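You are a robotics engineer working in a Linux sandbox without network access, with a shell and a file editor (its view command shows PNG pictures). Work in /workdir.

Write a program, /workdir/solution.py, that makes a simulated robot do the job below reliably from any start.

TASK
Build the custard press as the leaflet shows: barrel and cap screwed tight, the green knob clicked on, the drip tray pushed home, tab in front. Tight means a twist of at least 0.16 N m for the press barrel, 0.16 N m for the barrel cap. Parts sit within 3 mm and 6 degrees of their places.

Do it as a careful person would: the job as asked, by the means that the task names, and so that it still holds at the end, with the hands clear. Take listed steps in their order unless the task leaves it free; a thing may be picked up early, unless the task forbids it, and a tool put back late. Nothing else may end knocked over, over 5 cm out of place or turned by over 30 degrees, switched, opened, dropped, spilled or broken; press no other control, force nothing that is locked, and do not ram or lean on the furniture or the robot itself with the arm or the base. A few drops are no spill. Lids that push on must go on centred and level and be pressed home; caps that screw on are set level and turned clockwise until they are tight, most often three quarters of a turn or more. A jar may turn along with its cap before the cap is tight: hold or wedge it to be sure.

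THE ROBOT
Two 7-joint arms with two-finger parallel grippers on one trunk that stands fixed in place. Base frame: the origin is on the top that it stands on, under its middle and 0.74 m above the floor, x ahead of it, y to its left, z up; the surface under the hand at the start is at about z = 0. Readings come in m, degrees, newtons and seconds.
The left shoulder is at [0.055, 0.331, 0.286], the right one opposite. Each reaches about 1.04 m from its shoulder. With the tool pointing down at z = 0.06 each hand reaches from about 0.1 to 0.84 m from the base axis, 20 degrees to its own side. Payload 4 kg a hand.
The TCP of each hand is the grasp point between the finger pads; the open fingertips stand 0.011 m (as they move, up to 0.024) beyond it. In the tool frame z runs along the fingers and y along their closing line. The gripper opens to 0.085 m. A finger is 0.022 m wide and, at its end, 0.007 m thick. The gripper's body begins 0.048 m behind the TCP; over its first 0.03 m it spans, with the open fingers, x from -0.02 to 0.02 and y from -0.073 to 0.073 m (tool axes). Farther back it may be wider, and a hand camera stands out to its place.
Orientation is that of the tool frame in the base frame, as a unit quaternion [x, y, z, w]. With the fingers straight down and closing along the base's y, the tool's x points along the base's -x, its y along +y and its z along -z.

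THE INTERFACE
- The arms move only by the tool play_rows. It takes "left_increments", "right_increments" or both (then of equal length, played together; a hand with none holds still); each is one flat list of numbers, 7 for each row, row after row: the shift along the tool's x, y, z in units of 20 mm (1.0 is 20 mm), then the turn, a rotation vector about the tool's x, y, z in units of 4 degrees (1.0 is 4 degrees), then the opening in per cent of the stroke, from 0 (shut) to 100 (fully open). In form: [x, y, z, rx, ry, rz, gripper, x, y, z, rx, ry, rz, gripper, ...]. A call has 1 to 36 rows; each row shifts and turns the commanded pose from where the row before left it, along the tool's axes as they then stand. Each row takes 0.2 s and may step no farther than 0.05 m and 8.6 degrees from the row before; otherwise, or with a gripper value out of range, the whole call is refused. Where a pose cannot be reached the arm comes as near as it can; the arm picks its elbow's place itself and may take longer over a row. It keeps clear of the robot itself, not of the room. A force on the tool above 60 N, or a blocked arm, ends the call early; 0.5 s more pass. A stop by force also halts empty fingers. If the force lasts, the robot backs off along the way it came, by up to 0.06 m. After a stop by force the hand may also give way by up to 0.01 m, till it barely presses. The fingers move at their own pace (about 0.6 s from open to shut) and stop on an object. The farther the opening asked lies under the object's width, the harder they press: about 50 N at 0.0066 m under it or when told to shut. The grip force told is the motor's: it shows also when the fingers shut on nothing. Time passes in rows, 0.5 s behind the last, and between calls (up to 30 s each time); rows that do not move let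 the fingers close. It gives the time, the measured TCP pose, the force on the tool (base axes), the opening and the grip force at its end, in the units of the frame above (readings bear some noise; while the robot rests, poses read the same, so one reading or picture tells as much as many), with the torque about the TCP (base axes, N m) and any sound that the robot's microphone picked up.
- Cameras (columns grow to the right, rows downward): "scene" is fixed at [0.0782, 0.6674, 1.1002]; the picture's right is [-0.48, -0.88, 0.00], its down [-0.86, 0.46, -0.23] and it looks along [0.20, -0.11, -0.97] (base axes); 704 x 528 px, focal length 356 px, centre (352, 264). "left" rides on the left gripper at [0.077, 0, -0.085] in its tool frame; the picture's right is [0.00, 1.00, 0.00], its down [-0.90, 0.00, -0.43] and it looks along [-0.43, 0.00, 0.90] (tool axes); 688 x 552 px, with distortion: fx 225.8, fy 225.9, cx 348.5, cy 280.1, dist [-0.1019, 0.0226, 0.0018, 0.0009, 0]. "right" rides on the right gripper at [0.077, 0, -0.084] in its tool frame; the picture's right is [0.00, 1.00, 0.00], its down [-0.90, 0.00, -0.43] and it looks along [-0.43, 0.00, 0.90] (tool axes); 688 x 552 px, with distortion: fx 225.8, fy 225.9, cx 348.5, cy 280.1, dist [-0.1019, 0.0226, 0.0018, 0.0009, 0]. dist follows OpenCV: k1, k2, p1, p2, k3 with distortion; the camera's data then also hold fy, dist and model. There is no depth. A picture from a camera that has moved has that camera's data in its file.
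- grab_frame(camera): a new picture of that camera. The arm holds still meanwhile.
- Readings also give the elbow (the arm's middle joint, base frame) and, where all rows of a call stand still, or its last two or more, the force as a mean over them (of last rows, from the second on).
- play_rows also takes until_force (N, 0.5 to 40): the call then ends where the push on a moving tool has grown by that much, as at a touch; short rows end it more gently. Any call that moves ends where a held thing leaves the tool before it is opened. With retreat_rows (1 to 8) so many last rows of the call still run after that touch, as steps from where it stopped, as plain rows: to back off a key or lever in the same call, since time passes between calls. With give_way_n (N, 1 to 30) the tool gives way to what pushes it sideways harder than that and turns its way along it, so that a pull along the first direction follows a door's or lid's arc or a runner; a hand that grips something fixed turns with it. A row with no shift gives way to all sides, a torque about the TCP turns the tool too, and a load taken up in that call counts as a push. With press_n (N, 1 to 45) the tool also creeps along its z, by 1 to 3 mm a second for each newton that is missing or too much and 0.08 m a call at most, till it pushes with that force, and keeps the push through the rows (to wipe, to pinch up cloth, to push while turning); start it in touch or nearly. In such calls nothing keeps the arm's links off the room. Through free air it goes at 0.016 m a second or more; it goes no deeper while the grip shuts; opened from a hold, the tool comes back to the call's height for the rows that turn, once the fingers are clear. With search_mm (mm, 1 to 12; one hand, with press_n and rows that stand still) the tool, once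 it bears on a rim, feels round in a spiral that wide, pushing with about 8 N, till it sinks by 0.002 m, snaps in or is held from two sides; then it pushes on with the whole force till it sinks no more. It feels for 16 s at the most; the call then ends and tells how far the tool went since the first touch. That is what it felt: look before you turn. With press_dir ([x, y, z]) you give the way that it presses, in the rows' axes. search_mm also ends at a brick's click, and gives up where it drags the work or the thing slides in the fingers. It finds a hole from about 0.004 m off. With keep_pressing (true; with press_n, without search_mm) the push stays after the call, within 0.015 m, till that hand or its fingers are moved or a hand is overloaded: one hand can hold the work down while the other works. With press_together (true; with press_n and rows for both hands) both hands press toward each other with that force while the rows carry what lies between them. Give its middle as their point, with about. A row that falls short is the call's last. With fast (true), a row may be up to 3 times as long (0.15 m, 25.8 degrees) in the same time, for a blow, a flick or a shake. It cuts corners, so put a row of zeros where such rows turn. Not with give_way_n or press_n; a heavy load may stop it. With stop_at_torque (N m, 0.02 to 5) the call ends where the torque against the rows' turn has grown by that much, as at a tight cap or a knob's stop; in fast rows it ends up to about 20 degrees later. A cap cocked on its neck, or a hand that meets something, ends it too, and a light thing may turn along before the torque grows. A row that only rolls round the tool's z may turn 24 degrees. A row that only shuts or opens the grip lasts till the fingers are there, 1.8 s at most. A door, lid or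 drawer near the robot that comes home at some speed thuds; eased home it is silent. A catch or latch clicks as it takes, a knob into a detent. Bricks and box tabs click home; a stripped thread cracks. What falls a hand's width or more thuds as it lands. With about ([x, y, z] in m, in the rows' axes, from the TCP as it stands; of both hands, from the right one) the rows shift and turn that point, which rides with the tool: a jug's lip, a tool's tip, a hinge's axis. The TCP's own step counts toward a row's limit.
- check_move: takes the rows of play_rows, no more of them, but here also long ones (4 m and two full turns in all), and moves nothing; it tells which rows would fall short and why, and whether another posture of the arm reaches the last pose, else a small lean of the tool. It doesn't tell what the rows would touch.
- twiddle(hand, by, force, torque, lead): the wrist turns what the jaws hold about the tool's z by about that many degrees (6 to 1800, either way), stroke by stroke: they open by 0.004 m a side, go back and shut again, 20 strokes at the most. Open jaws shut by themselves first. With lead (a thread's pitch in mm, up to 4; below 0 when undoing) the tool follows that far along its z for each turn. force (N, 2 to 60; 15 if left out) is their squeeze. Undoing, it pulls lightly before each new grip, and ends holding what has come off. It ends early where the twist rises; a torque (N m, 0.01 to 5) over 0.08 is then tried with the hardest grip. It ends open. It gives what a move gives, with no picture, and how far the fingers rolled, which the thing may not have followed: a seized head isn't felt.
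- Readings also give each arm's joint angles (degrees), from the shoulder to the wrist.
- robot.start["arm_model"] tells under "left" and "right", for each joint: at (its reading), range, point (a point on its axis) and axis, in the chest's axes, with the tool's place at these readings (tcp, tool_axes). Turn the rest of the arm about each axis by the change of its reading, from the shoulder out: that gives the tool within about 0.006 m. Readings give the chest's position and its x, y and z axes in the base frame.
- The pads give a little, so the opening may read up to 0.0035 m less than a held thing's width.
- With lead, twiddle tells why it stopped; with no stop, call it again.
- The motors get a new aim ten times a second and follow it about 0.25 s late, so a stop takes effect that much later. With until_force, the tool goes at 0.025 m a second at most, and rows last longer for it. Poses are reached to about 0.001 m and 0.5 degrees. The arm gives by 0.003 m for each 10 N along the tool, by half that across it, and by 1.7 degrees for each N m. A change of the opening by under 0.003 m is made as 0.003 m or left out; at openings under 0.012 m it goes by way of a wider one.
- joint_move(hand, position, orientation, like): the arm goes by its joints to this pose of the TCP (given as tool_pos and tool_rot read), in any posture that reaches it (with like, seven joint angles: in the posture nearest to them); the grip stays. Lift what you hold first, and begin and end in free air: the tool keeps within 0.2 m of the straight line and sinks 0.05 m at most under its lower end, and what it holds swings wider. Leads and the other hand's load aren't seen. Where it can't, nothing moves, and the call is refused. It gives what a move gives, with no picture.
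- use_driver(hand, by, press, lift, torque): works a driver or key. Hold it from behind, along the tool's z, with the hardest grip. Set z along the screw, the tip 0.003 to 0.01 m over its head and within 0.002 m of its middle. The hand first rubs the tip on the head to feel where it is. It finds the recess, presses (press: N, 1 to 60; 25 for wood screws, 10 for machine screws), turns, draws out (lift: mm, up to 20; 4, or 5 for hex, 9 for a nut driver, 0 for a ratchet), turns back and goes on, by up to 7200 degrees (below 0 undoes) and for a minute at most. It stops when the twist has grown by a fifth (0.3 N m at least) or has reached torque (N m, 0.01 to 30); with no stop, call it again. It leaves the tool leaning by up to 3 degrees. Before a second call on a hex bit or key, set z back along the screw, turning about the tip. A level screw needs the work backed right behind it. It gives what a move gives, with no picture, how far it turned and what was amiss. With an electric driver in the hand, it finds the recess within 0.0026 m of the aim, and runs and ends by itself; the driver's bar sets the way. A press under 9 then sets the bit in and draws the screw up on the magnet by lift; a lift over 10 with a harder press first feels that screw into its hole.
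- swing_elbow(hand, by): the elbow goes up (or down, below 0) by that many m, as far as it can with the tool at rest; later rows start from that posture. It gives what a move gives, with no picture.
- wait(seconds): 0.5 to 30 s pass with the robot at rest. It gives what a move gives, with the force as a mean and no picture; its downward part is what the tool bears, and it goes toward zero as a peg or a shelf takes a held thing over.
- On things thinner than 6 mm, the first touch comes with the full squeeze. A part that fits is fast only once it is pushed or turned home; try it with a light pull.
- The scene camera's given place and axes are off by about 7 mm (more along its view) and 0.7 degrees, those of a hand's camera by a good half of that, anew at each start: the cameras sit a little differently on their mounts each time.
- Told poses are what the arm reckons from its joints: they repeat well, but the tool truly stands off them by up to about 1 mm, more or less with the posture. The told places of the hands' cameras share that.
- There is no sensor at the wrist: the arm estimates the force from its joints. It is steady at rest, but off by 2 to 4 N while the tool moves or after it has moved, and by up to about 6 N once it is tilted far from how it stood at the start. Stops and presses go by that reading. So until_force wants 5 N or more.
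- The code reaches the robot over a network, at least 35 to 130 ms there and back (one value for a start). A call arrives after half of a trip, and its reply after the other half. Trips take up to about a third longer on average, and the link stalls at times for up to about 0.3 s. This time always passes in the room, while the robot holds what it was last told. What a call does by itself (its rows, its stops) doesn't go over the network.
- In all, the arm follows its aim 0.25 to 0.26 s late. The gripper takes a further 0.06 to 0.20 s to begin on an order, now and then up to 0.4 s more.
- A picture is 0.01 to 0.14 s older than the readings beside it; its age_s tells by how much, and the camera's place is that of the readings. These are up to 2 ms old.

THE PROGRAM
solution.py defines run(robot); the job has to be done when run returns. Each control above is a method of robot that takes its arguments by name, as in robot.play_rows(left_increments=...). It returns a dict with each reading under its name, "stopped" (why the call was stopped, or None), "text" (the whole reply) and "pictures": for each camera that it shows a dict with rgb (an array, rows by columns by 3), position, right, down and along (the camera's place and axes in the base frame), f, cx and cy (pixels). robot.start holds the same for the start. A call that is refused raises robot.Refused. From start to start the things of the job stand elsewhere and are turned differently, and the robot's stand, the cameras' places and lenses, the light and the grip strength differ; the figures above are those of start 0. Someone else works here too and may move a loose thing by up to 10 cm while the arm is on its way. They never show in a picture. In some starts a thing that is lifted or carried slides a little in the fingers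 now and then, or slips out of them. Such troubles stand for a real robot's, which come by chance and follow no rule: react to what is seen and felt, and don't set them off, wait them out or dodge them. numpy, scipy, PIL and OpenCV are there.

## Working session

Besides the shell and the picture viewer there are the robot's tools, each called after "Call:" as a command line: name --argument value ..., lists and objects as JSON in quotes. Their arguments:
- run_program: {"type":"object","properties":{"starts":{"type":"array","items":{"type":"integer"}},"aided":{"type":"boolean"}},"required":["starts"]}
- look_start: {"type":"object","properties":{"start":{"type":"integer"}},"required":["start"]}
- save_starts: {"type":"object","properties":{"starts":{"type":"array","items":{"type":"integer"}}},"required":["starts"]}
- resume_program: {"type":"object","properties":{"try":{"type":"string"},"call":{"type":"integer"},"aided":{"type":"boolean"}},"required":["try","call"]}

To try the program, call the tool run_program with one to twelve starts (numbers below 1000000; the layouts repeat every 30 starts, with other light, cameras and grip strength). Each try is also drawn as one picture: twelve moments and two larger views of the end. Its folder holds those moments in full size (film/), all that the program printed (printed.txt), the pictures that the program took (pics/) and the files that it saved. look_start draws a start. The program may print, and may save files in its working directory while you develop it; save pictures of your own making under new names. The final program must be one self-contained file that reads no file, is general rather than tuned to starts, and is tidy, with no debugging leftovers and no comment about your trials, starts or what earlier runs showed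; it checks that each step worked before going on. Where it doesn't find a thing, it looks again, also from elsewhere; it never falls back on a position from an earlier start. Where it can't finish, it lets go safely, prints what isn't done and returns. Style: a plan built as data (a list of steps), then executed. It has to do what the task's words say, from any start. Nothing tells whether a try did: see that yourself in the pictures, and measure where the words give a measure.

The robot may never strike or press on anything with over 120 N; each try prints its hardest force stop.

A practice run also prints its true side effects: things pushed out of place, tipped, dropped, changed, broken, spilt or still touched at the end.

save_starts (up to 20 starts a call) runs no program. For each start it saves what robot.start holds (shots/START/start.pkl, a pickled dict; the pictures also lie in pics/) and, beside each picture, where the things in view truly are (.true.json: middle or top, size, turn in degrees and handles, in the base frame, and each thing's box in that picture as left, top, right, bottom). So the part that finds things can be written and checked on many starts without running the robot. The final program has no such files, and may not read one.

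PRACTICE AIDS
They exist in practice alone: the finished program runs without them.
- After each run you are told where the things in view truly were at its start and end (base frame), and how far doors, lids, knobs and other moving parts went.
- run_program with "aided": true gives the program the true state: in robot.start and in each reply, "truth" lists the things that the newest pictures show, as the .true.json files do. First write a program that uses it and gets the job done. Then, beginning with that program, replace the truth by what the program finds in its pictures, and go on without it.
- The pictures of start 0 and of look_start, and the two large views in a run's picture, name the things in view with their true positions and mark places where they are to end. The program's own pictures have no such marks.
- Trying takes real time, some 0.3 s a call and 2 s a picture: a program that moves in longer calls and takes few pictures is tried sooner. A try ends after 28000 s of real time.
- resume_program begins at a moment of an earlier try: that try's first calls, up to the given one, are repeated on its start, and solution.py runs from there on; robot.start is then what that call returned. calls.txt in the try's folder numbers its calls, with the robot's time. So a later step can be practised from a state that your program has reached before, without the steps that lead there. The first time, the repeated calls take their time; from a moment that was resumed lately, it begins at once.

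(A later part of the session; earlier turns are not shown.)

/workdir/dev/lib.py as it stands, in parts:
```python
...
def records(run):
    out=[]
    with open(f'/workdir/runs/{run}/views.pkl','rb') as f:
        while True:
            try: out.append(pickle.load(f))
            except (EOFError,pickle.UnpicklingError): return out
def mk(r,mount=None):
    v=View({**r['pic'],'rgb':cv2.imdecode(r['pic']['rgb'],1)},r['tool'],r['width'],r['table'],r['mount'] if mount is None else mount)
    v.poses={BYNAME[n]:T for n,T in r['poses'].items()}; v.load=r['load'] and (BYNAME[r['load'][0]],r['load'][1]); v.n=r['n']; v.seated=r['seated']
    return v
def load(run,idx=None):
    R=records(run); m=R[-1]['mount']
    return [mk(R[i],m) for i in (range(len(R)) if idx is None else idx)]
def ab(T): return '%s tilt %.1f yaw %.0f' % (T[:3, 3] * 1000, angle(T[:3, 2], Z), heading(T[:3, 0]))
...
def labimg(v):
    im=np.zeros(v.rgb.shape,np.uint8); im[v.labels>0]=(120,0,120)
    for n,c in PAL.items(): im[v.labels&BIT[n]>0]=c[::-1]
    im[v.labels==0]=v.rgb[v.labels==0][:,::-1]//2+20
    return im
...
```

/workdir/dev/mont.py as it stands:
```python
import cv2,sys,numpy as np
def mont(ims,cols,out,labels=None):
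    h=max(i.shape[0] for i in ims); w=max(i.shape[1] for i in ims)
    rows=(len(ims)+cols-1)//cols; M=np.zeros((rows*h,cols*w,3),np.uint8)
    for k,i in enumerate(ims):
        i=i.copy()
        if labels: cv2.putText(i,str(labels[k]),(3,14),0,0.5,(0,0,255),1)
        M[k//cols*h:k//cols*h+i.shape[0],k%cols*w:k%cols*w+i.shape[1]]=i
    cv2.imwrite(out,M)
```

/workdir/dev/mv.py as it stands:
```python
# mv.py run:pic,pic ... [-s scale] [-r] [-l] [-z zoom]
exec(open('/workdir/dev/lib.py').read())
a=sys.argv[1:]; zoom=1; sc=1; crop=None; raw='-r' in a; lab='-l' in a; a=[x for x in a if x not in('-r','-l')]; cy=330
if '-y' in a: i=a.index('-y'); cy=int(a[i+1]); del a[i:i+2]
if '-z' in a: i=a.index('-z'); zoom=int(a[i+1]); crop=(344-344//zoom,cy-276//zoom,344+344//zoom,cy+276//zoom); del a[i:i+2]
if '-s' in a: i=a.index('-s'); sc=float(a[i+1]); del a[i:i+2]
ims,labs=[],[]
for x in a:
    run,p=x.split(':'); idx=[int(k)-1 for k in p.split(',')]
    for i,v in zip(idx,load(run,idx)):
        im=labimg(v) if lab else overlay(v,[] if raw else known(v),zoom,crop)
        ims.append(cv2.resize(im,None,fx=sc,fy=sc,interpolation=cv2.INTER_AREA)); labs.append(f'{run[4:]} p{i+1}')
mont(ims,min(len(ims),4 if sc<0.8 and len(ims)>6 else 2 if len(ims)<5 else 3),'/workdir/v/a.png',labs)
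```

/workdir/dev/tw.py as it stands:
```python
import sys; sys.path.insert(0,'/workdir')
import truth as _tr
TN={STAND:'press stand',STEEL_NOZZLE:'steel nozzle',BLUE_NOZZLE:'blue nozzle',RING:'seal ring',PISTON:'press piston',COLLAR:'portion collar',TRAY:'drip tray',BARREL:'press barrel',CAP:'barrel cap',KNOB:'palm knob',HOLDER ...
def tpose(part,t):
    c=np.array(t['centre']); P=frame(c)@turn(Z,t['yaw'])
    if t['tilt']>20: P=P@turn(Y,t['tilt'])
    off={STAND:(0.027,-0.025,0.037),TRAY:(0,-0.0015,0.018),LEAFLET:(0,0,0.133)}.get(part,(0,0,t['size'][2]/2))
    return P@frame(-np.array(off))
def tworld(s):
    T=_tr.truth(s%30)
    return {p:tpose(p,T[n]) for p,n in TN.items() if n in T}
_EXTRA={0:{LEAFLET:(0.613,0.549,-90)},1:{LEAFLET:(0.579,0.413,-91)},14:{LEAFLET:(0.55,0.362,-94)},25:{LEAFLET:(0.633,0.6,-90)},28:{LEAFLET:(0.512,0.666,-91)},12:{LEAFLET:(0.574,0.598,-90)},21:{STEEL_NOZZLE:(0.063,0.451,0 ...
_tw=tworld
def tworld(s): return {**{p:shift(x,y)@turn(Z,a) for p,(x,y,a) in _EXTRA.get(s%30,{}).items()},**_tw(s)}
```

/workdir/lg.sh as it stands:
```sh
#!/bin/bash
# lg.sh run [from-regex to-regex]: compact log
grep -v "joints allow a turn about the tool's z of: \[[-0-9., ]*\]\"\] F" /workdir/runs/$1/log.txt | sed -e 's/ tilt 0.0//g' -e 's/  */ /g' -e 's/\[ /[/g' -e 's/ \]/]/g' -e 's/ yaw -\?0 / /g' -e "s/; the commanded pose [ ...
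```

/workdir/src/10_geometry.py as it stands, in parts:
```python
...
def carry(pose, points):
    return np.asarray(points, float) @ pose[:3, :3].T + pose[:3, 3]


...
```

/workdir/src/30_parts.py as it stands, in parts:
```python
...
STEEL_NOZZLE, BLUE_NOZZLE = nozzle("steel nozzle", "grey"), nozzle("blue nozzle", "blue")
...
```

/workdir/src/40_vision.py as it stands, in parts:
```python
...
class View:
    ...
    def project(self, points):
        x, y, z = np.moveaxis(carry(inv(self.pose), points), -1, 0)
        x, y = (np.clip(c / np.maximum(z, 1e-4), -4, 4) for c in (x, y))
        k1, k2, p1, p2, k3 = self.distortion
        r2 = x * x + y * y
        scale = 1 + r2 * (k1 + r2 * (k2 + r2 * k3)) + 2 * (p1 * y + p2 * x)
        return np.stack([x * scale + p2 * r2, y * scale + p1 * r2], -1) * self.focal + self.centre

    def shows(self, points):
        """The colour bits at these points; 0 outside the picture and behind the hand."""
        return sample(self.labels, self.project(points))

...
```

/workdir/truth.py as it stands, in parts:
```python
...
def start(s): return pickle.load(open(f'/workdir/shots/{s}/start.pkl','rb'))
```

View /workdir/v/a.png

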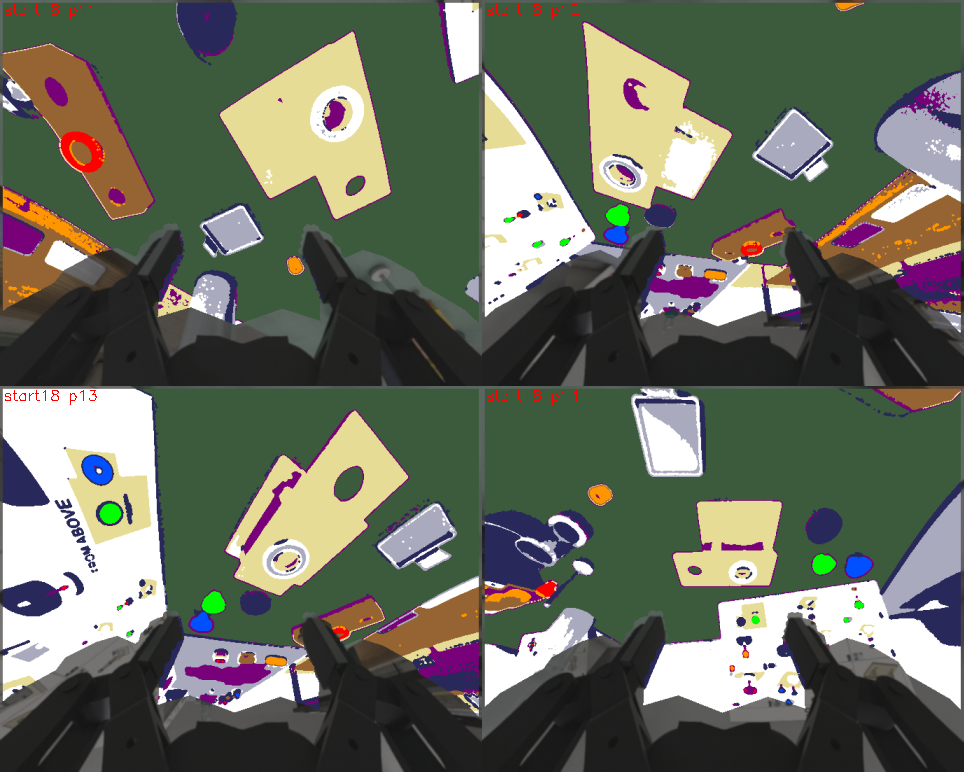

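```bash
cd /workdir && python - <<'E'
import pickle,numpy as np
for s in (0,18):
    d=pickle.load(open(f'shots/{s}/start.pkl','rb'))
    for h in ('left','right'):
        m=d['arm_model'][h]; print(s,h,m['range'],m['at'],np.round(m['point'][0],3))
E
sed -n 88,93p runs/022_start18/calls.txt | cut -c1-250; grep -c . runs/022_start18/calls.txt; grep -h "joint 1\|robot's body\|other arm\|joint 6" runs/022_*/log.txt | cut -c1-230
```

```text
0 left [[-175.0, 175.0], [-126.0, 126.0], [-175.0, 175.0], [2.0, 145.0], [-175.0, 175.0], [-117.0, 117.0], [-175.0, 175.0]] [-82.14, 5.1, 8.55, 96.36, -0.83, 78.56, -89.16] [ 0.06   0.33  -0.128]
0 right [[-175.0, 175.0], [-126.0, 126.0], [-175.0, 175.0], [2.0, 145.0], [-175.0, 175.0], [-117.0, 117.0], [-175.0, 175.0]] [56.44, 27.23, 7.42, 64.59, -3.4, 88.35, 130.29] [ 0.06  -0.33  -0.128]
18 left [[-175.0, 175.0], [-126.0, 126.0], [-175.0, 175.0], [2.0, 145.0], [-175.0, 175.0], [-117.0, 117.0], [-175.0, 175.0]] [0.66, 27.97, 39.02, 83.43, -17.88, 74.82, -140.45] [ 0.06   0.33  -0.128]
18 right [[-175.0, 175.0], [-126.0, 126.0], [-175.0, 175.0], [2.0, 145.0], [-175.0, 175.0], [-117.0, 117.0], [-175.0, 175.0]] [52.82, 27.38, 1.62, 71.4, -0.73, 81.25, 128.6] [ 0.06  -0.33  -0.128]
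88 178.2 s play_rows
89 178.4 s grab_frame
90 206.7 s play_rows
91 207.9 s play_rows
92 208.7 s play_rows
93 210.7 s play_rows
186
[224 p89 423s c99]      . play_rows {} ["left hand out of reach, approached as far as the arm can: row 13 (row 13: the arm would meet the robot's body; short by 0.003 m and 2.0 degrees)"] F [-1.5  0.3 -1.3]
[91 p42 208s c61]      . play_rows {} ['left hand out of reach, approached as far as the arm can: row 3 (row 3: joint 1 at its end (1 is at the shoulder); short by 0.009 m and 6.0 degrees)'] F [ 0.2 -0.2 -0.4]
[153 p70 349s c97]      . play_rows {} ['left hand out of reach, approached as far as the arm can: row 3 (row 3: joint 1 at its end (1 is at the shoulder); short by 0.012 m and 7.0 degrees)'] F [0.2 0.6 0.2]
[91 p39 204s c59]      . play_rows {} ['left hand out of reach, approached as far as the arm can: row 25 (row 25: the arm would meet the other arm; short by 0.01 m and 1.0 degrees)'] F [-1.6  0.1 -1. ]
[130 p57 290s c78]      . play_rows {} ['left hand out of reach, approached as far as the arm can: row 22 (row 22: the arm would meet the other arm; short by 0.025 m and 1.0 degrees)'] F [ 0.4 -0.6 -1.3]
[132 p57 292s c78]     . play_rows {} ['left hand out of reach, approached as far as the arm can: row 3 (row 3: the arm would meet the other arm; short by 0.012 m and 0.0 degrees)'] F [-0.6  0.6 -1. ]
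[155 p68 332s c81]       . play_rows {} ['left hand out of reach, approached as far as the arm can: row 6 (row 6: joint 1 at its end (1 is at the shoulder); short by 0.034 m and 7.0 degrees)'] F [-1.1 -0.7 -0.9]
[196 p87 410s c102]      . play_rows {} ['left hand out of reach, approached as far as the arm can: row 3 (row 3: the arm would meet the other arm; short by 0.032 m and 0.0 degrees)'] F [-1.6 -0.1 -1.9]
[198 p87 412s c102]     . play_rows {} ['left hand out of reach, approached as far as the arm can: row 2 (row 2: the arm would meet the other arm; short by 0.007 m and 0.0 degrees)'] F [-1.2  0.  -1.6]
[231 p103 488s c122]      . play_rows {} ['left hand out of reach, approached as far as the arm can: row 21 (row 21: the arm would meet the other arm; short by 0.009 m and 0.0 degrees)'] F [-1.8  0.4 -1.1]
[233 p103 489s c122]     . play_rows {} ['left hand out of reach, approached as far as the arm can: row 2 (row 2: the arm would meet the other arm; short by 0.008 m and 0.0 degrees)'] F [-0.9 -0.5 -0.8]
[135 p53 277s c82]      . play_rows {} ['left hand out of reach, approached as far as the arm can: row 11 (row 11: the arm would meet the other arm; short by 0.016 m and 0.0 degrees)'] F [1.9 0.  0.2]
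[218 p92 456s c136]      . play_rows {} ['left hand out of reach, approached as far as the arm can: row 3 (row 3: the arm would meet the other arm; short by 0.029 m and 3.0 degrees)'] F [-1.2 -0.7  0.5]
[220 p92 459s c136]     . play_rows {} ['left hand out of reach, approached as far as the arm can: row 3 (row 3: the arm would meet the other arm; short by 0.012 m and 0.0 degrees)'] F [-1.4 -0.4 -1.2]
[253 p108 534s c158]      . play_rows {} ['left hand out of reach, approached as far as the arm can: row 28 (row 28: the arm would meet the other arm; short by 0.034 m and 1.0 degrees)'] F [-1.7  0.8 -0.2]
```

```bash
cd /workdir && ./lg.sh 022_start9 | grep -v "sightings\|confirm.*True" | cut -c1-190
```

```text
[1 p0 4s] take_stock 
[1 p0 4s] survey 
[21 p10 28s] calibrate -> q 0.80 mount [0.7 3.5 7.6] [-3.2 -2.3 -1.6] stand [412.8 143.8 0.] yaw 29
[29 p14 58s] locate stand -> True [412.3 144.1 0.] yaw 29
[29 p14 58s] calibrate -> q 0.78 mount [0.3 2.5 7.7] [-4.6 -1.9 -1.1] stand [412.6 143.7 0.] yaw 29
[29 p14 58s] assemble drip tray
[29 p14 58s] find drip tray
[33 p16 87s] locate drip tray -> True [165.3 175.7 0.] yaw -139
[33 p16 87s] pick drip tray
[43 p19 102s] grasp drip tray -> cost 2.9 lean 25/25 w 31.9 held [50.7 0.2 24.7]
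[45 p20 104s] inspect -> q 0.62 0.61 took [0.5 0.3 0.3] p0.0 at [-200.7 148.9 29.5] ERR [0.8 1. 0.2] tilt 0
[45 p20 104s] insert drip tray
[47 p21 111s] inspect -> q 0.35 0.45 took [-1.1 -0.6 2.6] p-2.5 at [1.9 -96.2 48.1] tilt 2.6 ERR [-0.2 0.7 3.2] tilt 0
[49 p22 115s] inspect -> q 0.29 0.34 took [0.2 -0. 0.2] p0.1 at [1.6 -62.1 26.] tilt 0.1 ERR [-0.4 -0. 2.3] tilt 2
[53 p22 120s] insert drip tray -> [1.5 -61.8 12.1] tilt 0.4
[65 p25 146s] check drip tray q 0.54 [0.9 -4.5 11.4] q 0.64 [0.1 -6.3 10.5] tilt 3.0 MB 211
[65 p25 146s] assemble steel nozzle
[65 p25 146s] find steel nozzle
[69 p27 154s] locate steel nozzle -> True [296.9 504.5 0.] yaw -0
[69 p27 154s] pick steel nozzle
[74 p29 164s] confirm steel nozzle -> False q 0.00 moved [0. 0.]
[74 p29 164s] !! grasp the steel nozzle is not between the fingers
[74 p29 164s] !! pick the steel nozzle is not between the fingers
[74 p29 164s] !! assemble the steel nozzle is not between the fingers
[74 p29 164s] recover 
[76 p29 167s] assemble steel nozzle
[76 p29 167s] find steel nozzle
[80 p31 172s] locate steel nozzle -> True [228.7 436.7 6.8] tilt 58.0 yaw 46
[80 p31 172s] pick steel nozzle
[90 p34 184s] grasp steel nozzle -> cost 3.6 lean 38/25 w 46.9 held [-13.3 0.6 43.5]
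[92 p35 186s] inspect -> q 0.70 0.70 took [0. 0. -0.2] p-0.0 at [-17.4 345.1 37.5] tilt 58.0 ERR [-0.7 0.1 0.4] tilt 58
[92 p35 186s] insert steel nozzle
[94 p36 191s] inspect -> q 0.36 0.56 took [1.8 -0.1 -0.9] p0.1 at [0.3 0.1 106.] tilt 0.3 ERR [0.4 0.6 -0.9] tilt 1
[96 p37 194s] inspect -> q 0.57 0.56 took [-0.2 -0.1 -0.1] p0.1 at [-0.9 0.3 80.] tilt 0.3 ERR [0.5 0.4 -0.8] tilt 1
[100 p37 201s] insert steel nozzle -> [-1.1 -0.1 51.5] tilt 0.3
[106 p39 210s] check steel nozzle q 0.75 [-0.8 0. 48.7] q 0.74 [-0.6 0.3 48.7] tilt 0.7 MB 211
[106 p39 210s] assemble blue nozzle
[106 p39 210s] find blue nozzle
[110 p41 217s] locate blue nozzle -> True [210.9 339.5 0.] yaw 0
[110 p41 217s] pick blue nozzle
[120 p44 229s] grasp blue nozzle -> cost 8.0 lean 25/25 w 46.9 held [13.8 0.8 46.8]
[122 p45 230s] inspect -> q 0.81 took [-0.4 -0.2 -0.3] p0.0 at [-80.1 269. 30.1] tilt 0.1 ERR [-0.1 0.7 -0.] tilt 0
[122 p45 230s] insert blue nozzle
[124 p46 235s] inspect -> q 0.83 took [0.6 0. 0.3] p-0.1 at [84.7 -1.2 96.2] tilt 0.2 ERR [0.3 0.7 -0.3] tilt 0
[126 p47 237s] inspect -> q 0.84 took [-0.1 0.2 -0.2] p0.0 at [84.5 -0.9 71.3] tilt 0.2 ERR [-0.2 0.8 -0.3] tilt 0
[130 p47 243s] insert blue nozzle -> [85.4 -0.3 43.9] tilt 0.3
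[136 p49 252s] check blue nozzle q 0.76 [85.2 -0.8 40.7] q 0.76 [85.3 -0.8 40.7] tilt 0.2 MB 211
[136 p49 252s] assemble seal ring
[136 p49 252s] find seal ring
[140 p51 259s] locate seal ring -> True [389.9 438.4 44.1] tilt 1.8 yaw -0
[140 p51 259s] pick seal ring
[150 p54 272s] grasp seal ring -> cost 2.5 lean 2/0 w 40.7 held [-0.3 0. 18.9]
[152 p55 274s] inspect -> q 0.70 took [-0.3 -0.6 -0.2] p0.0 at [124.4 269.3 74.2] tilt 1.8 ERR [0.3 -0.3 -1.2] tilt 0
[152 p55 274s] insert seal ring
[154 p56 280s] inspect -> q 0.30 0.67 took [1.2 0.5 1.4] p-1.1 at [-3.5 -1.1 114.5] tilt 1.3 ERR [1. -0.1 0.5] tilt 2
[156 p57 282s] inspect -> q 0.71 took [0.1 0.1 0.1] p0.0 at [-2.2 -0.1 90.8] tilt 0.6 ERR [1.5 -0.7 0.3] tilt 1
[160 p57 286s] insert seal ring -> [-1.7 -0.3 86.6] tilt 0.5
[182 p59 316s] check seal ring q 0.78 [-0.6 -1. 81.] q 0.79 [-0.6 -1.1 81.] tilt 1.0 MB 211
[182 p59 316s] assemble barrel
[182 p59 316s] find barrel
[186 p61 321s] locate barrel -> True [171.1 -40. 0.] yaw -0
[186 p61 321s] pick barrel
[196 p64 333s] grasp barrel -> cost 0.0 lean 0/0 w 47.3 held [-0.7 0.5 80.4]
[198 p65 335s] inspect -> q 0.72 took [-0.1 -0.2 -0.1] p0.0 at [-300.7 -42. 30.8] tilt 0.7 ERR [-0.1 0.6 0.7] tilt 0
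[198 p65 335s] insert barrel
[200 p66 338s] inspect -> q 0.60 0.61 took [-0.3 0.1 -0.1] p0.1 at [-1.7 0.7 119.] tilt 0.4 ERR [-0.3 0.7 0.5] tilt 1
[202 p67 341s] inspect -> q 0.65 0.65 took [-0.1 -0.1 0.1] p-0.0 at [-2. 0.1 94.] tilt 0.4 ERR [-0.1 0.5 0.5] tilt 1
[206 p67 347s] . play_rows {'until_force': 6} ["stopped in row 11: FORCE's line, as far along as the tool got"] F [1.6 3.3 0.5]
[206 p67 347s] insert barrel -> [-0.1 0.5 72.4] tilt 0.3
[207 p67 414s] . twiddle  ['fingers rolled: 1000.0', 'strokes: 6'] F [-0.6 -0.6 0.7]
[208 p67 439s] . twiddle  ['fingers rolled: 71.0', 'strokes: 3', 'stopped: the twist at the wrist rose to the torque asked for'] F [0.7 1. -0.6]
[209 p67 451s] . twiddle  ['fingers rolled: 2.0', 'strokes: 2', 'stopped: the twist at the wrist rose to the torque asked for'] F [-0.1 -0.2 -0.1]
[214 p69 459s] check barrel q 0.64 [-0.1 -0.3 64.9] q 0.61 [-0. -0.1 65.2] tilt 0.3 MB 211
[214 p69 459s] assemble piston
[214 p69 459s] find piston
[218 p71 464s] locate piston -> True [332.6 257.5 0.] yaw 0
[218 p71 464s] pick piston
[228 p74 475s] grasp piston -> cost 0.0 lean 0/0 w 9.9 held [-0.3 0.4 121.]
[230 p75 477s] inspect -> q 0.83 took [-0.2 0. -0.1] p-0.1 at [-25.5 135.9 29.5] tilt 0.6 ERR [0.2 1.3 1.5] tilt 0
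[230 p75 477s] insert piston
[232 p76 480s] inspect -> q 0.70 0.78 took [0.6 -0.6 6.1] p-4.0 at [-3.9 0.3 185.8] tilt 4.1 ERR [-0.3 0.7 7.3] tilt 0
[234 p77 482s] inspect -> q 0.77 took [-0. 0.5 -0.] p-0.0 at [0.1 -1.1 191.5] tilt 0.1 ERR [0.2 1.2 7.6] tilt 4
[236 p78 484s] inspect -> q 0.77 took [-0. -0.3 -0.] p-0.0 at [0.6 -0.4 166.] tilt 0.1 ERR [0.4 0.9 7.1] tilt 4
[241 p78 496s] insert piston -> [1.7 -0.9 84.1] tilt 0.2
[247 p80 504s] check piston q 0.66 [0.4 -0.5 89.3] q 0.66 [0.5 -0.5 89.4] tilt 0.1 MB 211
[247 p80 504s] assemble barrel cap
[247 p80 504s] find barrel cap
[251 p82 510s] locate barrel cap -> True [539.1 272.8 0.] yaw 0
[251 p82 510s] pick barrel cap
[261 p85 522s] grasp barrel cap -> cost 0.3 lean 0/0 w 57.6 held [-0.5 0.8 23.4]
[263 p86 524s] inspect -> q 0.86 took [0.1 -0.2 0.] p0.0 at [168.4 61.4 30.8] tilt 0.2 ERR [-0.2 1.1 -0.7] tilt 0
[263 p86 524s] insert barrel cap
[265 p87 528s] inspect -> q 0.83 took [0. -0.3 0.2] p0.1 at [1. -0.4 237.] tilt 0.2 ERR [-0.9 0.6 0.1] tilt 0
[267 p88 530s] inspect -> q 0.83 took [-0.2 0. -0.3] p-0.0 at [1.7 -0.6 212.7] ERR [-1.2 0.4 -0.5] tilt 0
[271 p88 539s] . play_rows {'until_force': 6} ["stopped in row 30: FORCE's line, as far along as the tool got"] F [-0.1 -0.6 -0.1]
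[271 p88 539s] insert barrel cap -> [-0.2 -0. 158.1]
[272 p88 606s] . twiddle  ['fingers rolled: 1010.0', 'strokes: 6'] F [0.5 0.9 -1.6]
[273 p88 630s] . twiddle  ['fingers rolled: 71.0', 'strokes: 3', 'stopped: the twist at the wrist rose to the torque asked for'] F [0.3 -0.1 -0.1]
[274 p88 642s] . twiddle  ['fingers rolled: 1.0', 'strokes: 2', 'stopped: the twist at the wrist rose to the torque asked for'] F [-0.6 -0.3 -0.4]
[279 p90 650s] confirm stand -> False q 0.20 moved [0. 0.]
[279 p90 650s] find stand
[283 p92 655s] locate stand -> True [414.8 148.2 0.] yaw 15
[283 p92 655s] check barrel cap q 0.74 [-0.5 -0.3 151.5] q 0.76 [-0.5 -0.1 151.4] tilt 1.3 MB 211
[283 p92 655s] assemble collar
[283 p92 655s] find collar
[287 p94 662s] locate collar -> True [248.6 64.2 0.] yaw -0
[287 p94 662s] pick collar
[297 p97 674s] grasp collar -> cost 1.7 lean 0/0 w 23.1 held [-0. 0.3 30.1]
[299 p98 676s] inspect -> q 0.68 0.69 took [0.2 0.1 0.2] p-0.0 at [-183.1 -39.4 30.6] tilt 0.6 ERR [1.7 -0.1 -0.6] tilt 0
[299 p98 676s] insert collar
[301 p99 680s] inspect -> q 0.58 0.59 took [-0.1 0. -0.] p0.0 at [-0.5 0. 242.6] tilt 0.3 ERR [0.9 -0.2 -0.6] tilt 1
[303 p100 682s] inspect -> q 0.57 0.59 took [-0.1 -0.2 -0.1] p0.0 at [-0.4 -0.1 216.7] tilt 0.2 ERR [0.9 0.5 -0.7] tilt 1
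[307 p100 690s] . play_rows {'until_force': 6} ["stopped in row 25: FORCE's line, as far along as the tool got"] F [0.9 0.9 0.5]
[307 p100 690s] insert collar -> [1. -0.4 169.8] tilt 0.1
[313 p102 699s] check collar q 0.73 [0.9 -0.5 169.3] q 0.73 [0.4 -0.6 169.2] tilt 2.1 MB 211
[313 p102 699s] assemble knob
[313 p102 699s] find knob
[317 p104 706s] locate knob -> True [477.3 363.8 0.] yaw -0
[317 p104 706s] pick knob
[327 p107 719s] grasp knob -> cost 0.0 lean 0/0 w 41.6 held [0.5 0.2 39.4]
[329 p108 722s] inspect -> q 0.79 took [0.1 -0.1 0.1] p0.0 at [116.6 192.5 30.9] tilt 0.2 ERR [0. -0. 0.1] tilt 0
[329 p108 722s] insert knob
[331 p109 725s] inspect -> q 0.71 took [-0.1 -0.2 -0.1] p0.0 at [-0.5 0.5 242.6] tilt 0.4 ERR [-0.2 0.3 0.4] tilt 0
[333 p110 727s] inspect -> q 0.69 0.44 took [-0.2 -0. -0.1] p0.1 at [-0.2 0.3 217.3] tilt 0.4 ERR [0.4 0.2 -0.3] tilt 0
[337 p110 733s] insert knob -> [0.7 0.3 199.] tilt 0.4
[338 p110 735s] press -> [1.3 -0.3 198.9] tilt 0.6
[339 p110 738s] . play_rows {'press_n': 34} ['heard: snap'] F [-4.7 3.4 33.6]
[339 p110 738s] press -> [1.4 -0.6 197.8] tilt 0.6
[341 p110 741s] !! assemble the arm fell short
[341 p110 741s] recover 
[343 p110 745s] assemble knob
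[343 p110 745s] find knob
[347 p112 749s] locate knob -> True [415. 147.4 197.8] yaw 15
[351 p114 756s] check knob q 0.79 [0.3 -0.6 198.] q 0.80 [0.4 -0.3 197.9] tilt 0.8 MB 211
```

```bash
cd /workdir && python dev/mv.py 022_start9:26,27,28,29,30,31 -s 0.7; ./lg.sh 022_start26 | grep -v "sightings\|confirm.*True" | grep -B4 -A1 '!! insert\|!! inspect' | cut -c1-190
```

```text
[50 p22 119s] insert drip tray
[52 p23 124s] inspect -> q 0.42 0.51 took [0.7 0.4 2.] p-0.8 at [0.8 -94.4 48.2] tilt 0.7 ERR [1. 0.2 1.5] tilt 0
[54 p24 128s] inspect -> q 0.28 0.29 took [-0.1 -0.2 -0.] p-0.1 at [0.4 -62.2 25.9] tilt 0.1 ERR [1.1 0.3 1.8] tilt 1
[58 p24 133s] . play_rows {'until_force': 6} ["stopped in row 7: FORCE's line, as far along as the tool got"] F [1. -0.3 3.1]
[60 p24 137s] !! insert the drip tray does not go in
[60 p24 137s] !! assemble the drip tray does not go in
--
[168 p58 307s] pick seal ring
[178 p61 319s] grasp seal ring -> cost 2.4 lean 2/0 w 41.6 held [-0.3 -0.2 19.7]
[180 p62 321s] inspect -> q 0.03 0.52 took [6.4 0.1 14.2] p10.1 at [-45.3 221.3 60.8] tilt 12.0 ERR [11.6 0.6 -17.3] tilt 0
[180 p62 321s] insert seal ring
[182 p63 324s] !! inspect the seal ring is not as it was in the fingers
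[182 p63 324s] !! insert the seal ring is not as it was in the fingers
[182 p63 324s] !! assemble the seal ring is not as it was in the fingers
```

View /workdir/v/a.png

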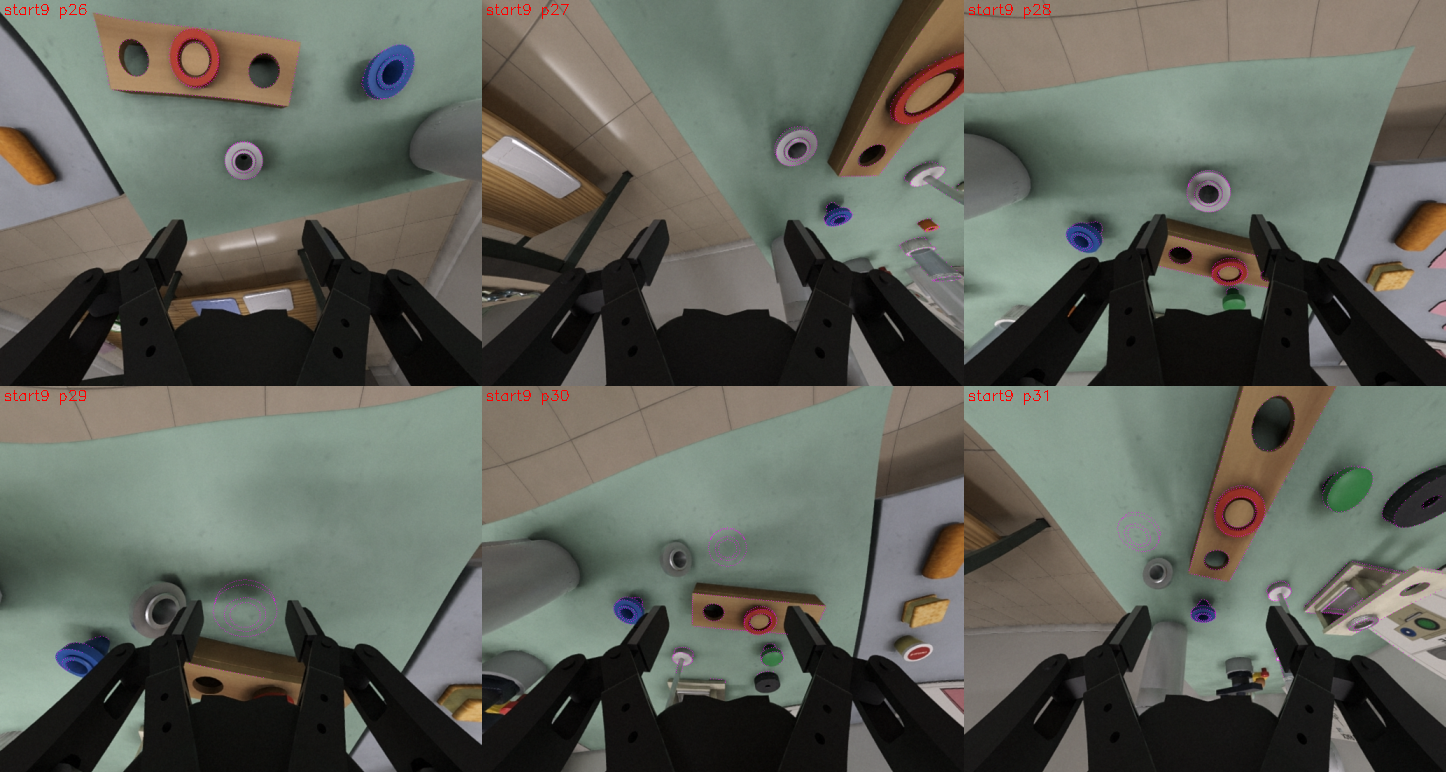

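```bash
cd /workdir && ./lg.sh 022_start26 | sed -n 14,60p | grep -v sightings | cut -c1-200;  python dev/mv.py 022_start26:21,23,24,25,26,27 -s 0.7
```

```text
[29 p14 57s] find barrel
[34 p16 93s] locate barrel -> True [49.3 129.4 0.] yaw 0
[34 p16 93s] assemble drip tray
[34 p16 93s] find drip tray
[38 p18 104s] confirm barrel -> True q 0.42 moved [0. 0.]
[38 p18 104s] confirm piston -> True q 0.48 moved [0. 0.]
[38 p18 104s] locate drip tray -> True [162.1 177.9 0.] yaw -157
[38 p18 104s] pick drip tray
[40 p19 109s] confirm drip tray -> True q 0.48 moved [-0.2 -0.4]
[40 p19 109s] confirm barrel -> True q 0.34 moved [0. 0.]
[43 p20 113s] confirm drip tray -> True q 0.40 moved [-0. -0.2]
[48 p21 117s] grasp drip tray -> cost 2.4 lean 25/25 w 32.0 held [51.9 0.1 24.1]
[50 p22 119s] inspect -> q 0.57 0.56 took [0. -0.1 -0.2] p0.0 at [-125. -173.5 29.7] tilt 0.1 ERR [0.1 0.8 0.3] tilt 0
[50 p22 119s] insert drip tray
[52 p23 124s] inspect -> q 0.42 0.51 took [0.7 0.4 2.] p-0.8 at [0.8 -94.4 48.2] tilt 0.7 ERR [1. 0.2 1.5] tilt 0
[52 p23 124s] confirm stand -> True q 0.51 moved [1.2 0.1]
[54 p24 128s] inspect -> q 0.28 0.29 took [-0.1 -0.2 -0.] p-0.1 at [0.4 -62.2 25.9] tilt 0.1 ERR [1.1 0.3 1.8] tilt 1
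[54 p24 128s] confirm stand -> True q 0.33 moved [2.2 -0.6]
[58 p24 133s] . play_rows {'until_force': 6} ["stopped in row 7: FORCE's line, as far along as the tool got"] F [1. -0.3 3.1]
[60 p24 137s] !! insert the drip tray does not go in
[60 p24 137s] !! assemble the drip tray does not go in
[60 p24 137s] recover 
[61 p24 138s] set_down 
[63 p25 142s] inspect -> q 0.40 0.46 took [-0.1 0.2 -0.] p-0.1 at [-214.1 247. 31.2] tilt 0.3 ERR [1.5 0.6 2.4] tilt 1
[68 p25 152s] assemble drip tray
[68 p25 152s] find drip tray
[72 p27 158s] locate drip tray -> True [341.6 566.2 -2.4] tilt 2.1 yaw 1
[72 p27 158s] pick drip tray
[74 p28 165s] confirm drip tray -> True q 0.56 moved [2. 1.8]
[77 p29 170s] confirm drip tray -> True q 0.48 moved [0.7 0.4]
[82 p30 174s] grasp drip tray -> cost 0.2 lean 2/0 w 32.4 held [42.5 -0. 44.7]
[84 p31 175s] inspect -> q 0.78 took [0.2 -0.1 -0.1] p-0.0 at [-213. 247.5 27.7] tilt 2.2 ERR [0.5 0.7 2.3] tilt 0
[84 p31 175s] insert drip tray
[86 p32 180s] inspect -> q 0.64 0.56 took [0.3 -0.3 0.1] p0.1 at [0.1 -94.2 49.7] tilt 0.2 ERR [1.5 0.2 2.3] tilt 2
[86 p32 180s] confirm stand -> True q 0.55 moved [-1.4 0.4]
[88 p33 184s] inspect -> q 0.33 0.35 took [0.1 -0.1 0.1] p0.0 at [-0.8 -62.5 24.9] tilt 0.1 ERR [1.6 -0.3 2.1] tilt 2
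[88 p33 184s] confirm stand -> True q 0.44 moved [0.3 0.6]
[92 p33 190s] . play_rows {'until_force': 6} ["stopped in row 7: FORCE's line, as far along as the tool got"] F [0.8 -0.2 0.8]
[92 p33 190s] insert drip tray -> [-0.3 -62.8 14.4] tilt 0.1
[99 p34 208s] . play_rows {'until_force': 6} ["stopped in row 7: FORCE's line, as far along as the tool got"] F [-0.7 -0.7 0.2]
```

View /workdir/v/a.png

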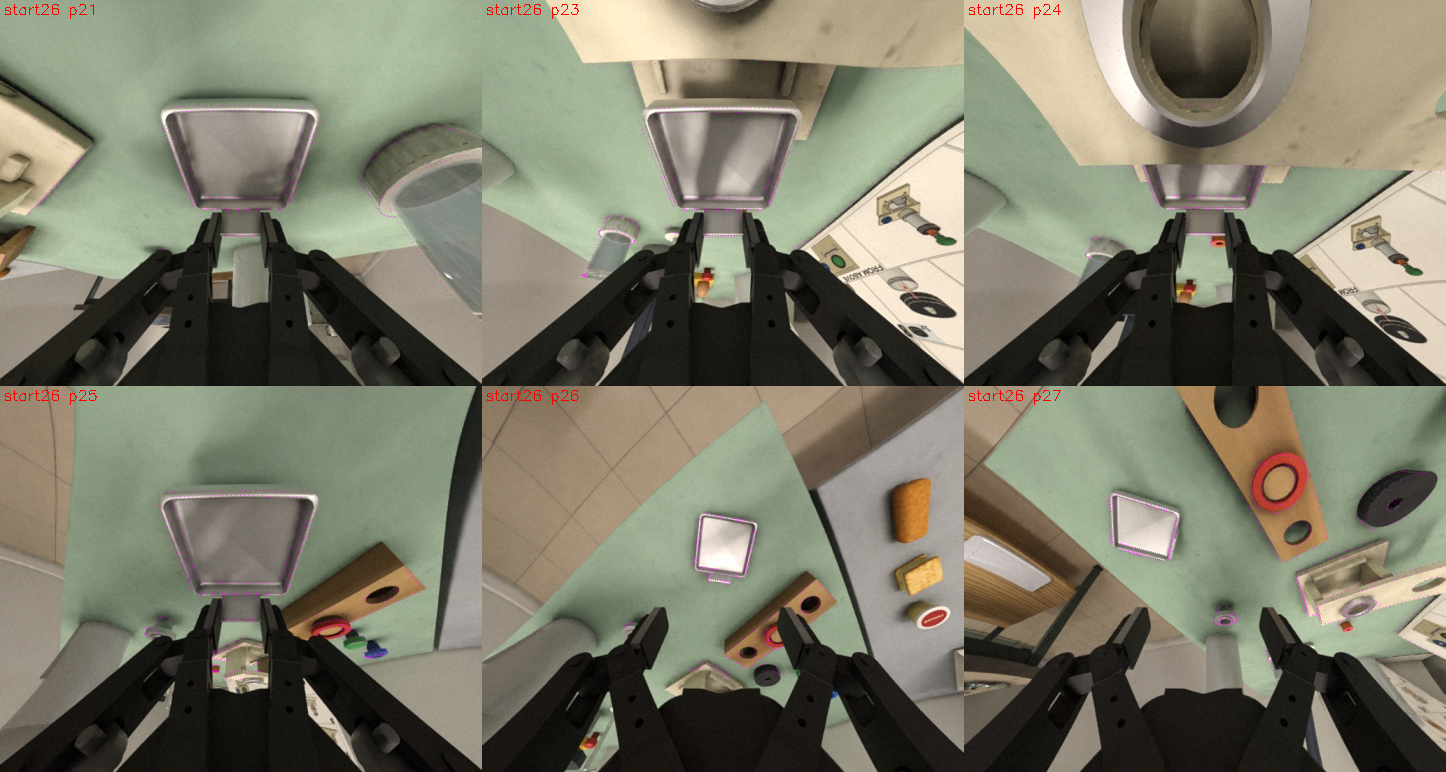

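```bash
cd /workdir && cat > dev/t2.py <<'E'
exec(open('/workdir/dev/lib.py').read())
ims=[];labs=[]
for run,s in (('022_start14',14),('022_start18',18),('018_start28',28),('018_start57',27),('021_start3',3)):
    try: R=records(run)
    except Exception as e: print(run,e); continue
    if not R: print(run,'none'); continue
    T=tworld(s)[STEEL_NOZZLE]; c=carry(T,STEEL_NOZZLE.shape.middle)
    V=[mk(r,R[min(len(R)-1,16)]['mount']) for r in R[:10]]
    V=[v for v in V if v.shows(c[None])[0]>0]; V.sort(key=lambda v:norm(v.eye-c))
    print(run,len(V),ab(T))
    for v in V[:4]:
        u=np.clip(v.project(c).astype(int),30,[658,522])
        for im in (v.rgb[...,::-1],labimg(v)):
            ims.append(cv2.resize(im[u[1]-30:u[1]+30,u[0]-30:u[0]+30],None,fx=2.8,fy=2.8,interpolation=cv2.INTER_NEAREST)); labs.append(str(s))
mont(ims,8,'/workdir/v/a.png',labs)
E
python dev/t2.py
```

```text
022_start14 6 [116.1 804.    6.5] tilt 58.0 yaw -79
022_start18 8 [420.4 554.8   6.7] tilt 59.0 yaw -56
018_start28 [Errno 2] No such file or directory: '/workdir/runs/018_start28/views.pkl'
018_start57 [Errno 2] No such file or directory: '/workdir/runs/018_start57/views.pkl'
021_start3 6 [419. 866.   0.] tilt 0.0 yaw -2
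```

View /workdir/v/a.png

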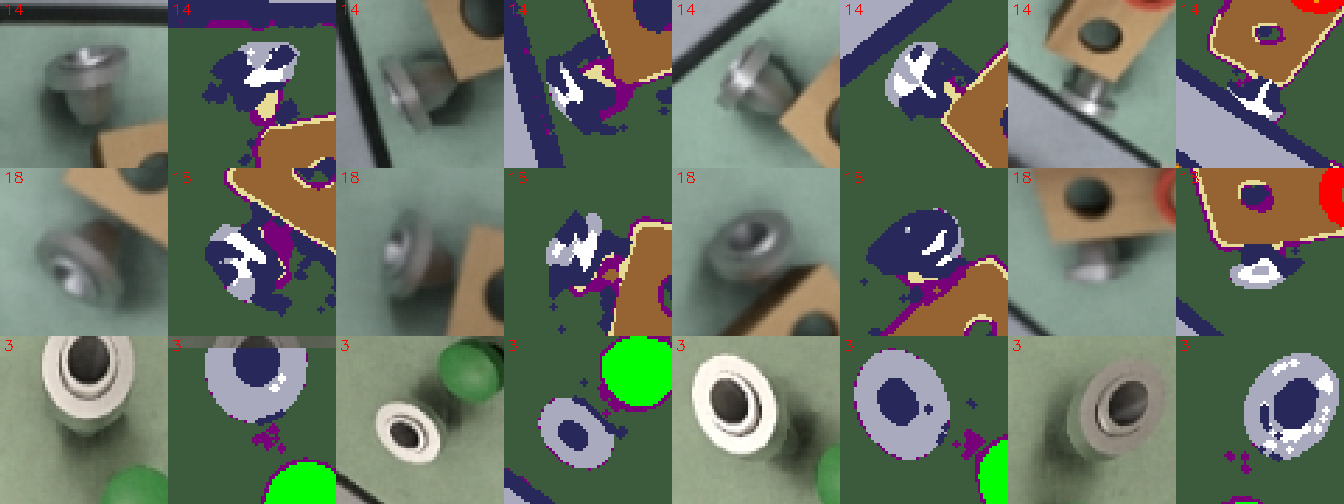

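```bash
cd /workdir && ./lg.sh 022_start14 | grep "steel" | cut -c1-170 | head -24; ls runs/018_start28 runs/018_start28/pics | head -20; sed -n 1,23p dev/v1.py
```

```text
[29 p14 59s] sightings steel nozzle -> 0.35 [92.3 159.8 19.8] tilt 58.0 yaw 67 | 0.30 [102.5 176.4 13.]
[29 p14 59s] find steel nozzle
[33 p16 87s] sightings steel nozzle -> 0.43 [115.6 265.2 6.8] tilt 58.0 yaw -144 | 0.40 [102.5 194.3 0.]
[33 p16 87s] locate steel nozzle -> True [115.6 265.2 6.8] tilt 58.0 yaw -144
[155 p58 291s] assemble steel nozzle
[155 p58 291s] find steel nozzle
[159 p60 296s] sightings steel nozzle -> 0.29 [144.8 235.6 41.8] tilt 58.0 yaw -180 | 0.23 [91.3 139.5 6.8] tilt 58.0 yaw 83
[159 p60 296s] locate steel nozzle -> False 
[179 p70 324s] sightings steel nozzle -> 0.27 [87.6 164.9 19.8] tilt 58.0 yaw 54 | 0.26 [104.8 244.6 0.]
[183 p72 340s] sightings steel nozzle -> 0.53 [102.2 276.4 6.8] tilt 58.0 yaw -99 | 0.40 [100.5 249.1 0.]
[183 p72 340s] locate steel nozzle -> True [102.6 273.4 8.1] tilt 55.6 yaw -99
[183 p72 340s] pick steel nozzle
[185 p73 344s] confirm steel nozzle -> True q 0.55 moved [-0.5 3.]
[188 p74 348s] confirm steel nozzle -> False q 0.08 moved [0. 0.]
[188 p74 348s] !! grasp the steel nozzle is not between the fingers
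[188 p74 348s] !! pick the steel nozzle is not between the fingers
[188 p74 348s] !! assemble the steel nozzle is not between the fingers
[190 p74 352s] assemble steel nozzle
[190 p74 352s] find steel nozzle
[194 p76 361s] sightings steel nozzle -> 0.26 [120.5 187.5 6.8] tilt 58.0 yaw -179 | 0.24 [120.5 235.4 19.8] tilt 58.0 yaw -179
[194 p76 361s] locate steel nozzle -> False 
[215 p86 396s] sightings steel nozzle -> 0.37 [103.3 179.2 13.] | 0.35 [92.7 181.7 49.] tilt 180.0 yaw -180
[219 p88 411s] sightings steel nozzle -> 0.47 [101. 248.9 0.] | 0.42 [110.4 196.1 0.]
[219 p88 411s] locate steel nozzle -> True [101. 248.9 0.] yaw 0
runs/018_start28:
calls.txt
film
film.png
log.txt
pics
printed.txt
shots.pkl
solution.py

runs/018_start28/pics:
000_left.json
000_left.png
000_right.json
000_right.png
000_scene.json
000_scene.png
005_left.json
005_left.png
008_left.json
exec(open('/workdir/dev/lib.py').read())
ORDER=[STAND,LEAFLET,HOLDER,RING,BLUE_NOZZLE,KNOB,CAP,COLLAR,TRAY,BARREL,PISTON,STEEL_NOZZLE]
def err(p,T,W):
    if p not in W: return 'no truth %s'%T[:3,3]
    d=(carry(T,p.shape.middle)-carry(W[p],p.shape.middle))*1000
    a=angle(T[:3,2],W[p][:3,2]) if p.round else wrap(heading(T[:3,0])-heading(W[p][:3,0]))
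    return 'd %s a %.1f'%(d,a)
for s in [int(a) for a in sys.argv[1:]]:
    V=load(s); W=tworld(s); t0=time.time(); votes=Votes(V[:6],(-0.08,-0.35),(0.8,1.05)); solids=[(Shape(outline=[(0,0),(46,0),(46,290),(0,290)]),shift(0.06,y)) for y in (.33,-.33)]+[(POLE_FOOT,np.eye(4))]
    for p in ORDER:
        t=time.time(); rests=[shift(z=0.043 if p is RING else 0)@p.resting(k) for k in p.tilts]
        S=search(p,V[:6],votes,solids,rests)
        if not S: print(s,p.name,'NONE'); continue
        if p is LEAFLET: S=sorted(S,key=lambda a:-a[0]+norm(a[1][:3,3]-solids[-1][1][:3,3]))
        T=S[0][1]
        if p is STAND:
            T,q=fit(p,T,V,mount_play=MOUNT_PLAY,reaches=(6,4,3,2,1.5,1.5)); M=inv(V[0].told)@V[0].pose; print('  calib %.2f'%q,M[:3,3]*1000,rotation_between(np.eye(4),M))
            votes=Votes(V[:6],(-0.08,-0.35),(0.8,1.05))
        qt=(lambda c:(lambda U,f:f*painted(p,U,c)**.5)(*fit(p,W[p],c,solids)))(best_views(p,W[p],V[:6])) if p in W and best_views(p,W[p],V[:6]) else -1
        other=[q for q,U in S if norm(carry(U,p.shape.middle)-carry(T,p.shape.middle))>0.03]; same=[q for q,U in S[1:] if norm(carry(U,p.shape.middle)-carry(T,p.shape.middle))<=0.03]
        if S[0][0]<0.5 or max(other+[0])>0.3 or 'd' in err(p,T,W)[0] and norm(carry(T,p.shape.middle)-carry(W[p],p.shape.middle))>0.002 or p is STEEL_NOZZLE: print(s,'%-13s q %.2f (true %.2f) same %.2f other %.2f'%(p.name,S[0][0],qt,max(same+[0]),max(other+[0])),err(p,T,W),'tilt %.0f'%angle(T[:3,2],Z))
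        solids.append((p.shape,T))
    print('total %.0f'%(time.time()-t0))
```

```bash
cd /workdir && python dev/mv.py 022_start14:15,16,71,72,73,74 -s 0.7; git -C /workdir log --oneline 2>/dev/null | head -3; python - <<'E'
import pickle
d=pickle.load(open('/workdir/runs/018_start28/shots.pkl','rb')); print(type(d),len(d), d[0].keys() if isinstance(d[0],dict) else type(d[0]))
E
```

```text
<class 'list'> 11 dict_keys(['cam', 'tag', 'pic', 'truth', 'state'])
```

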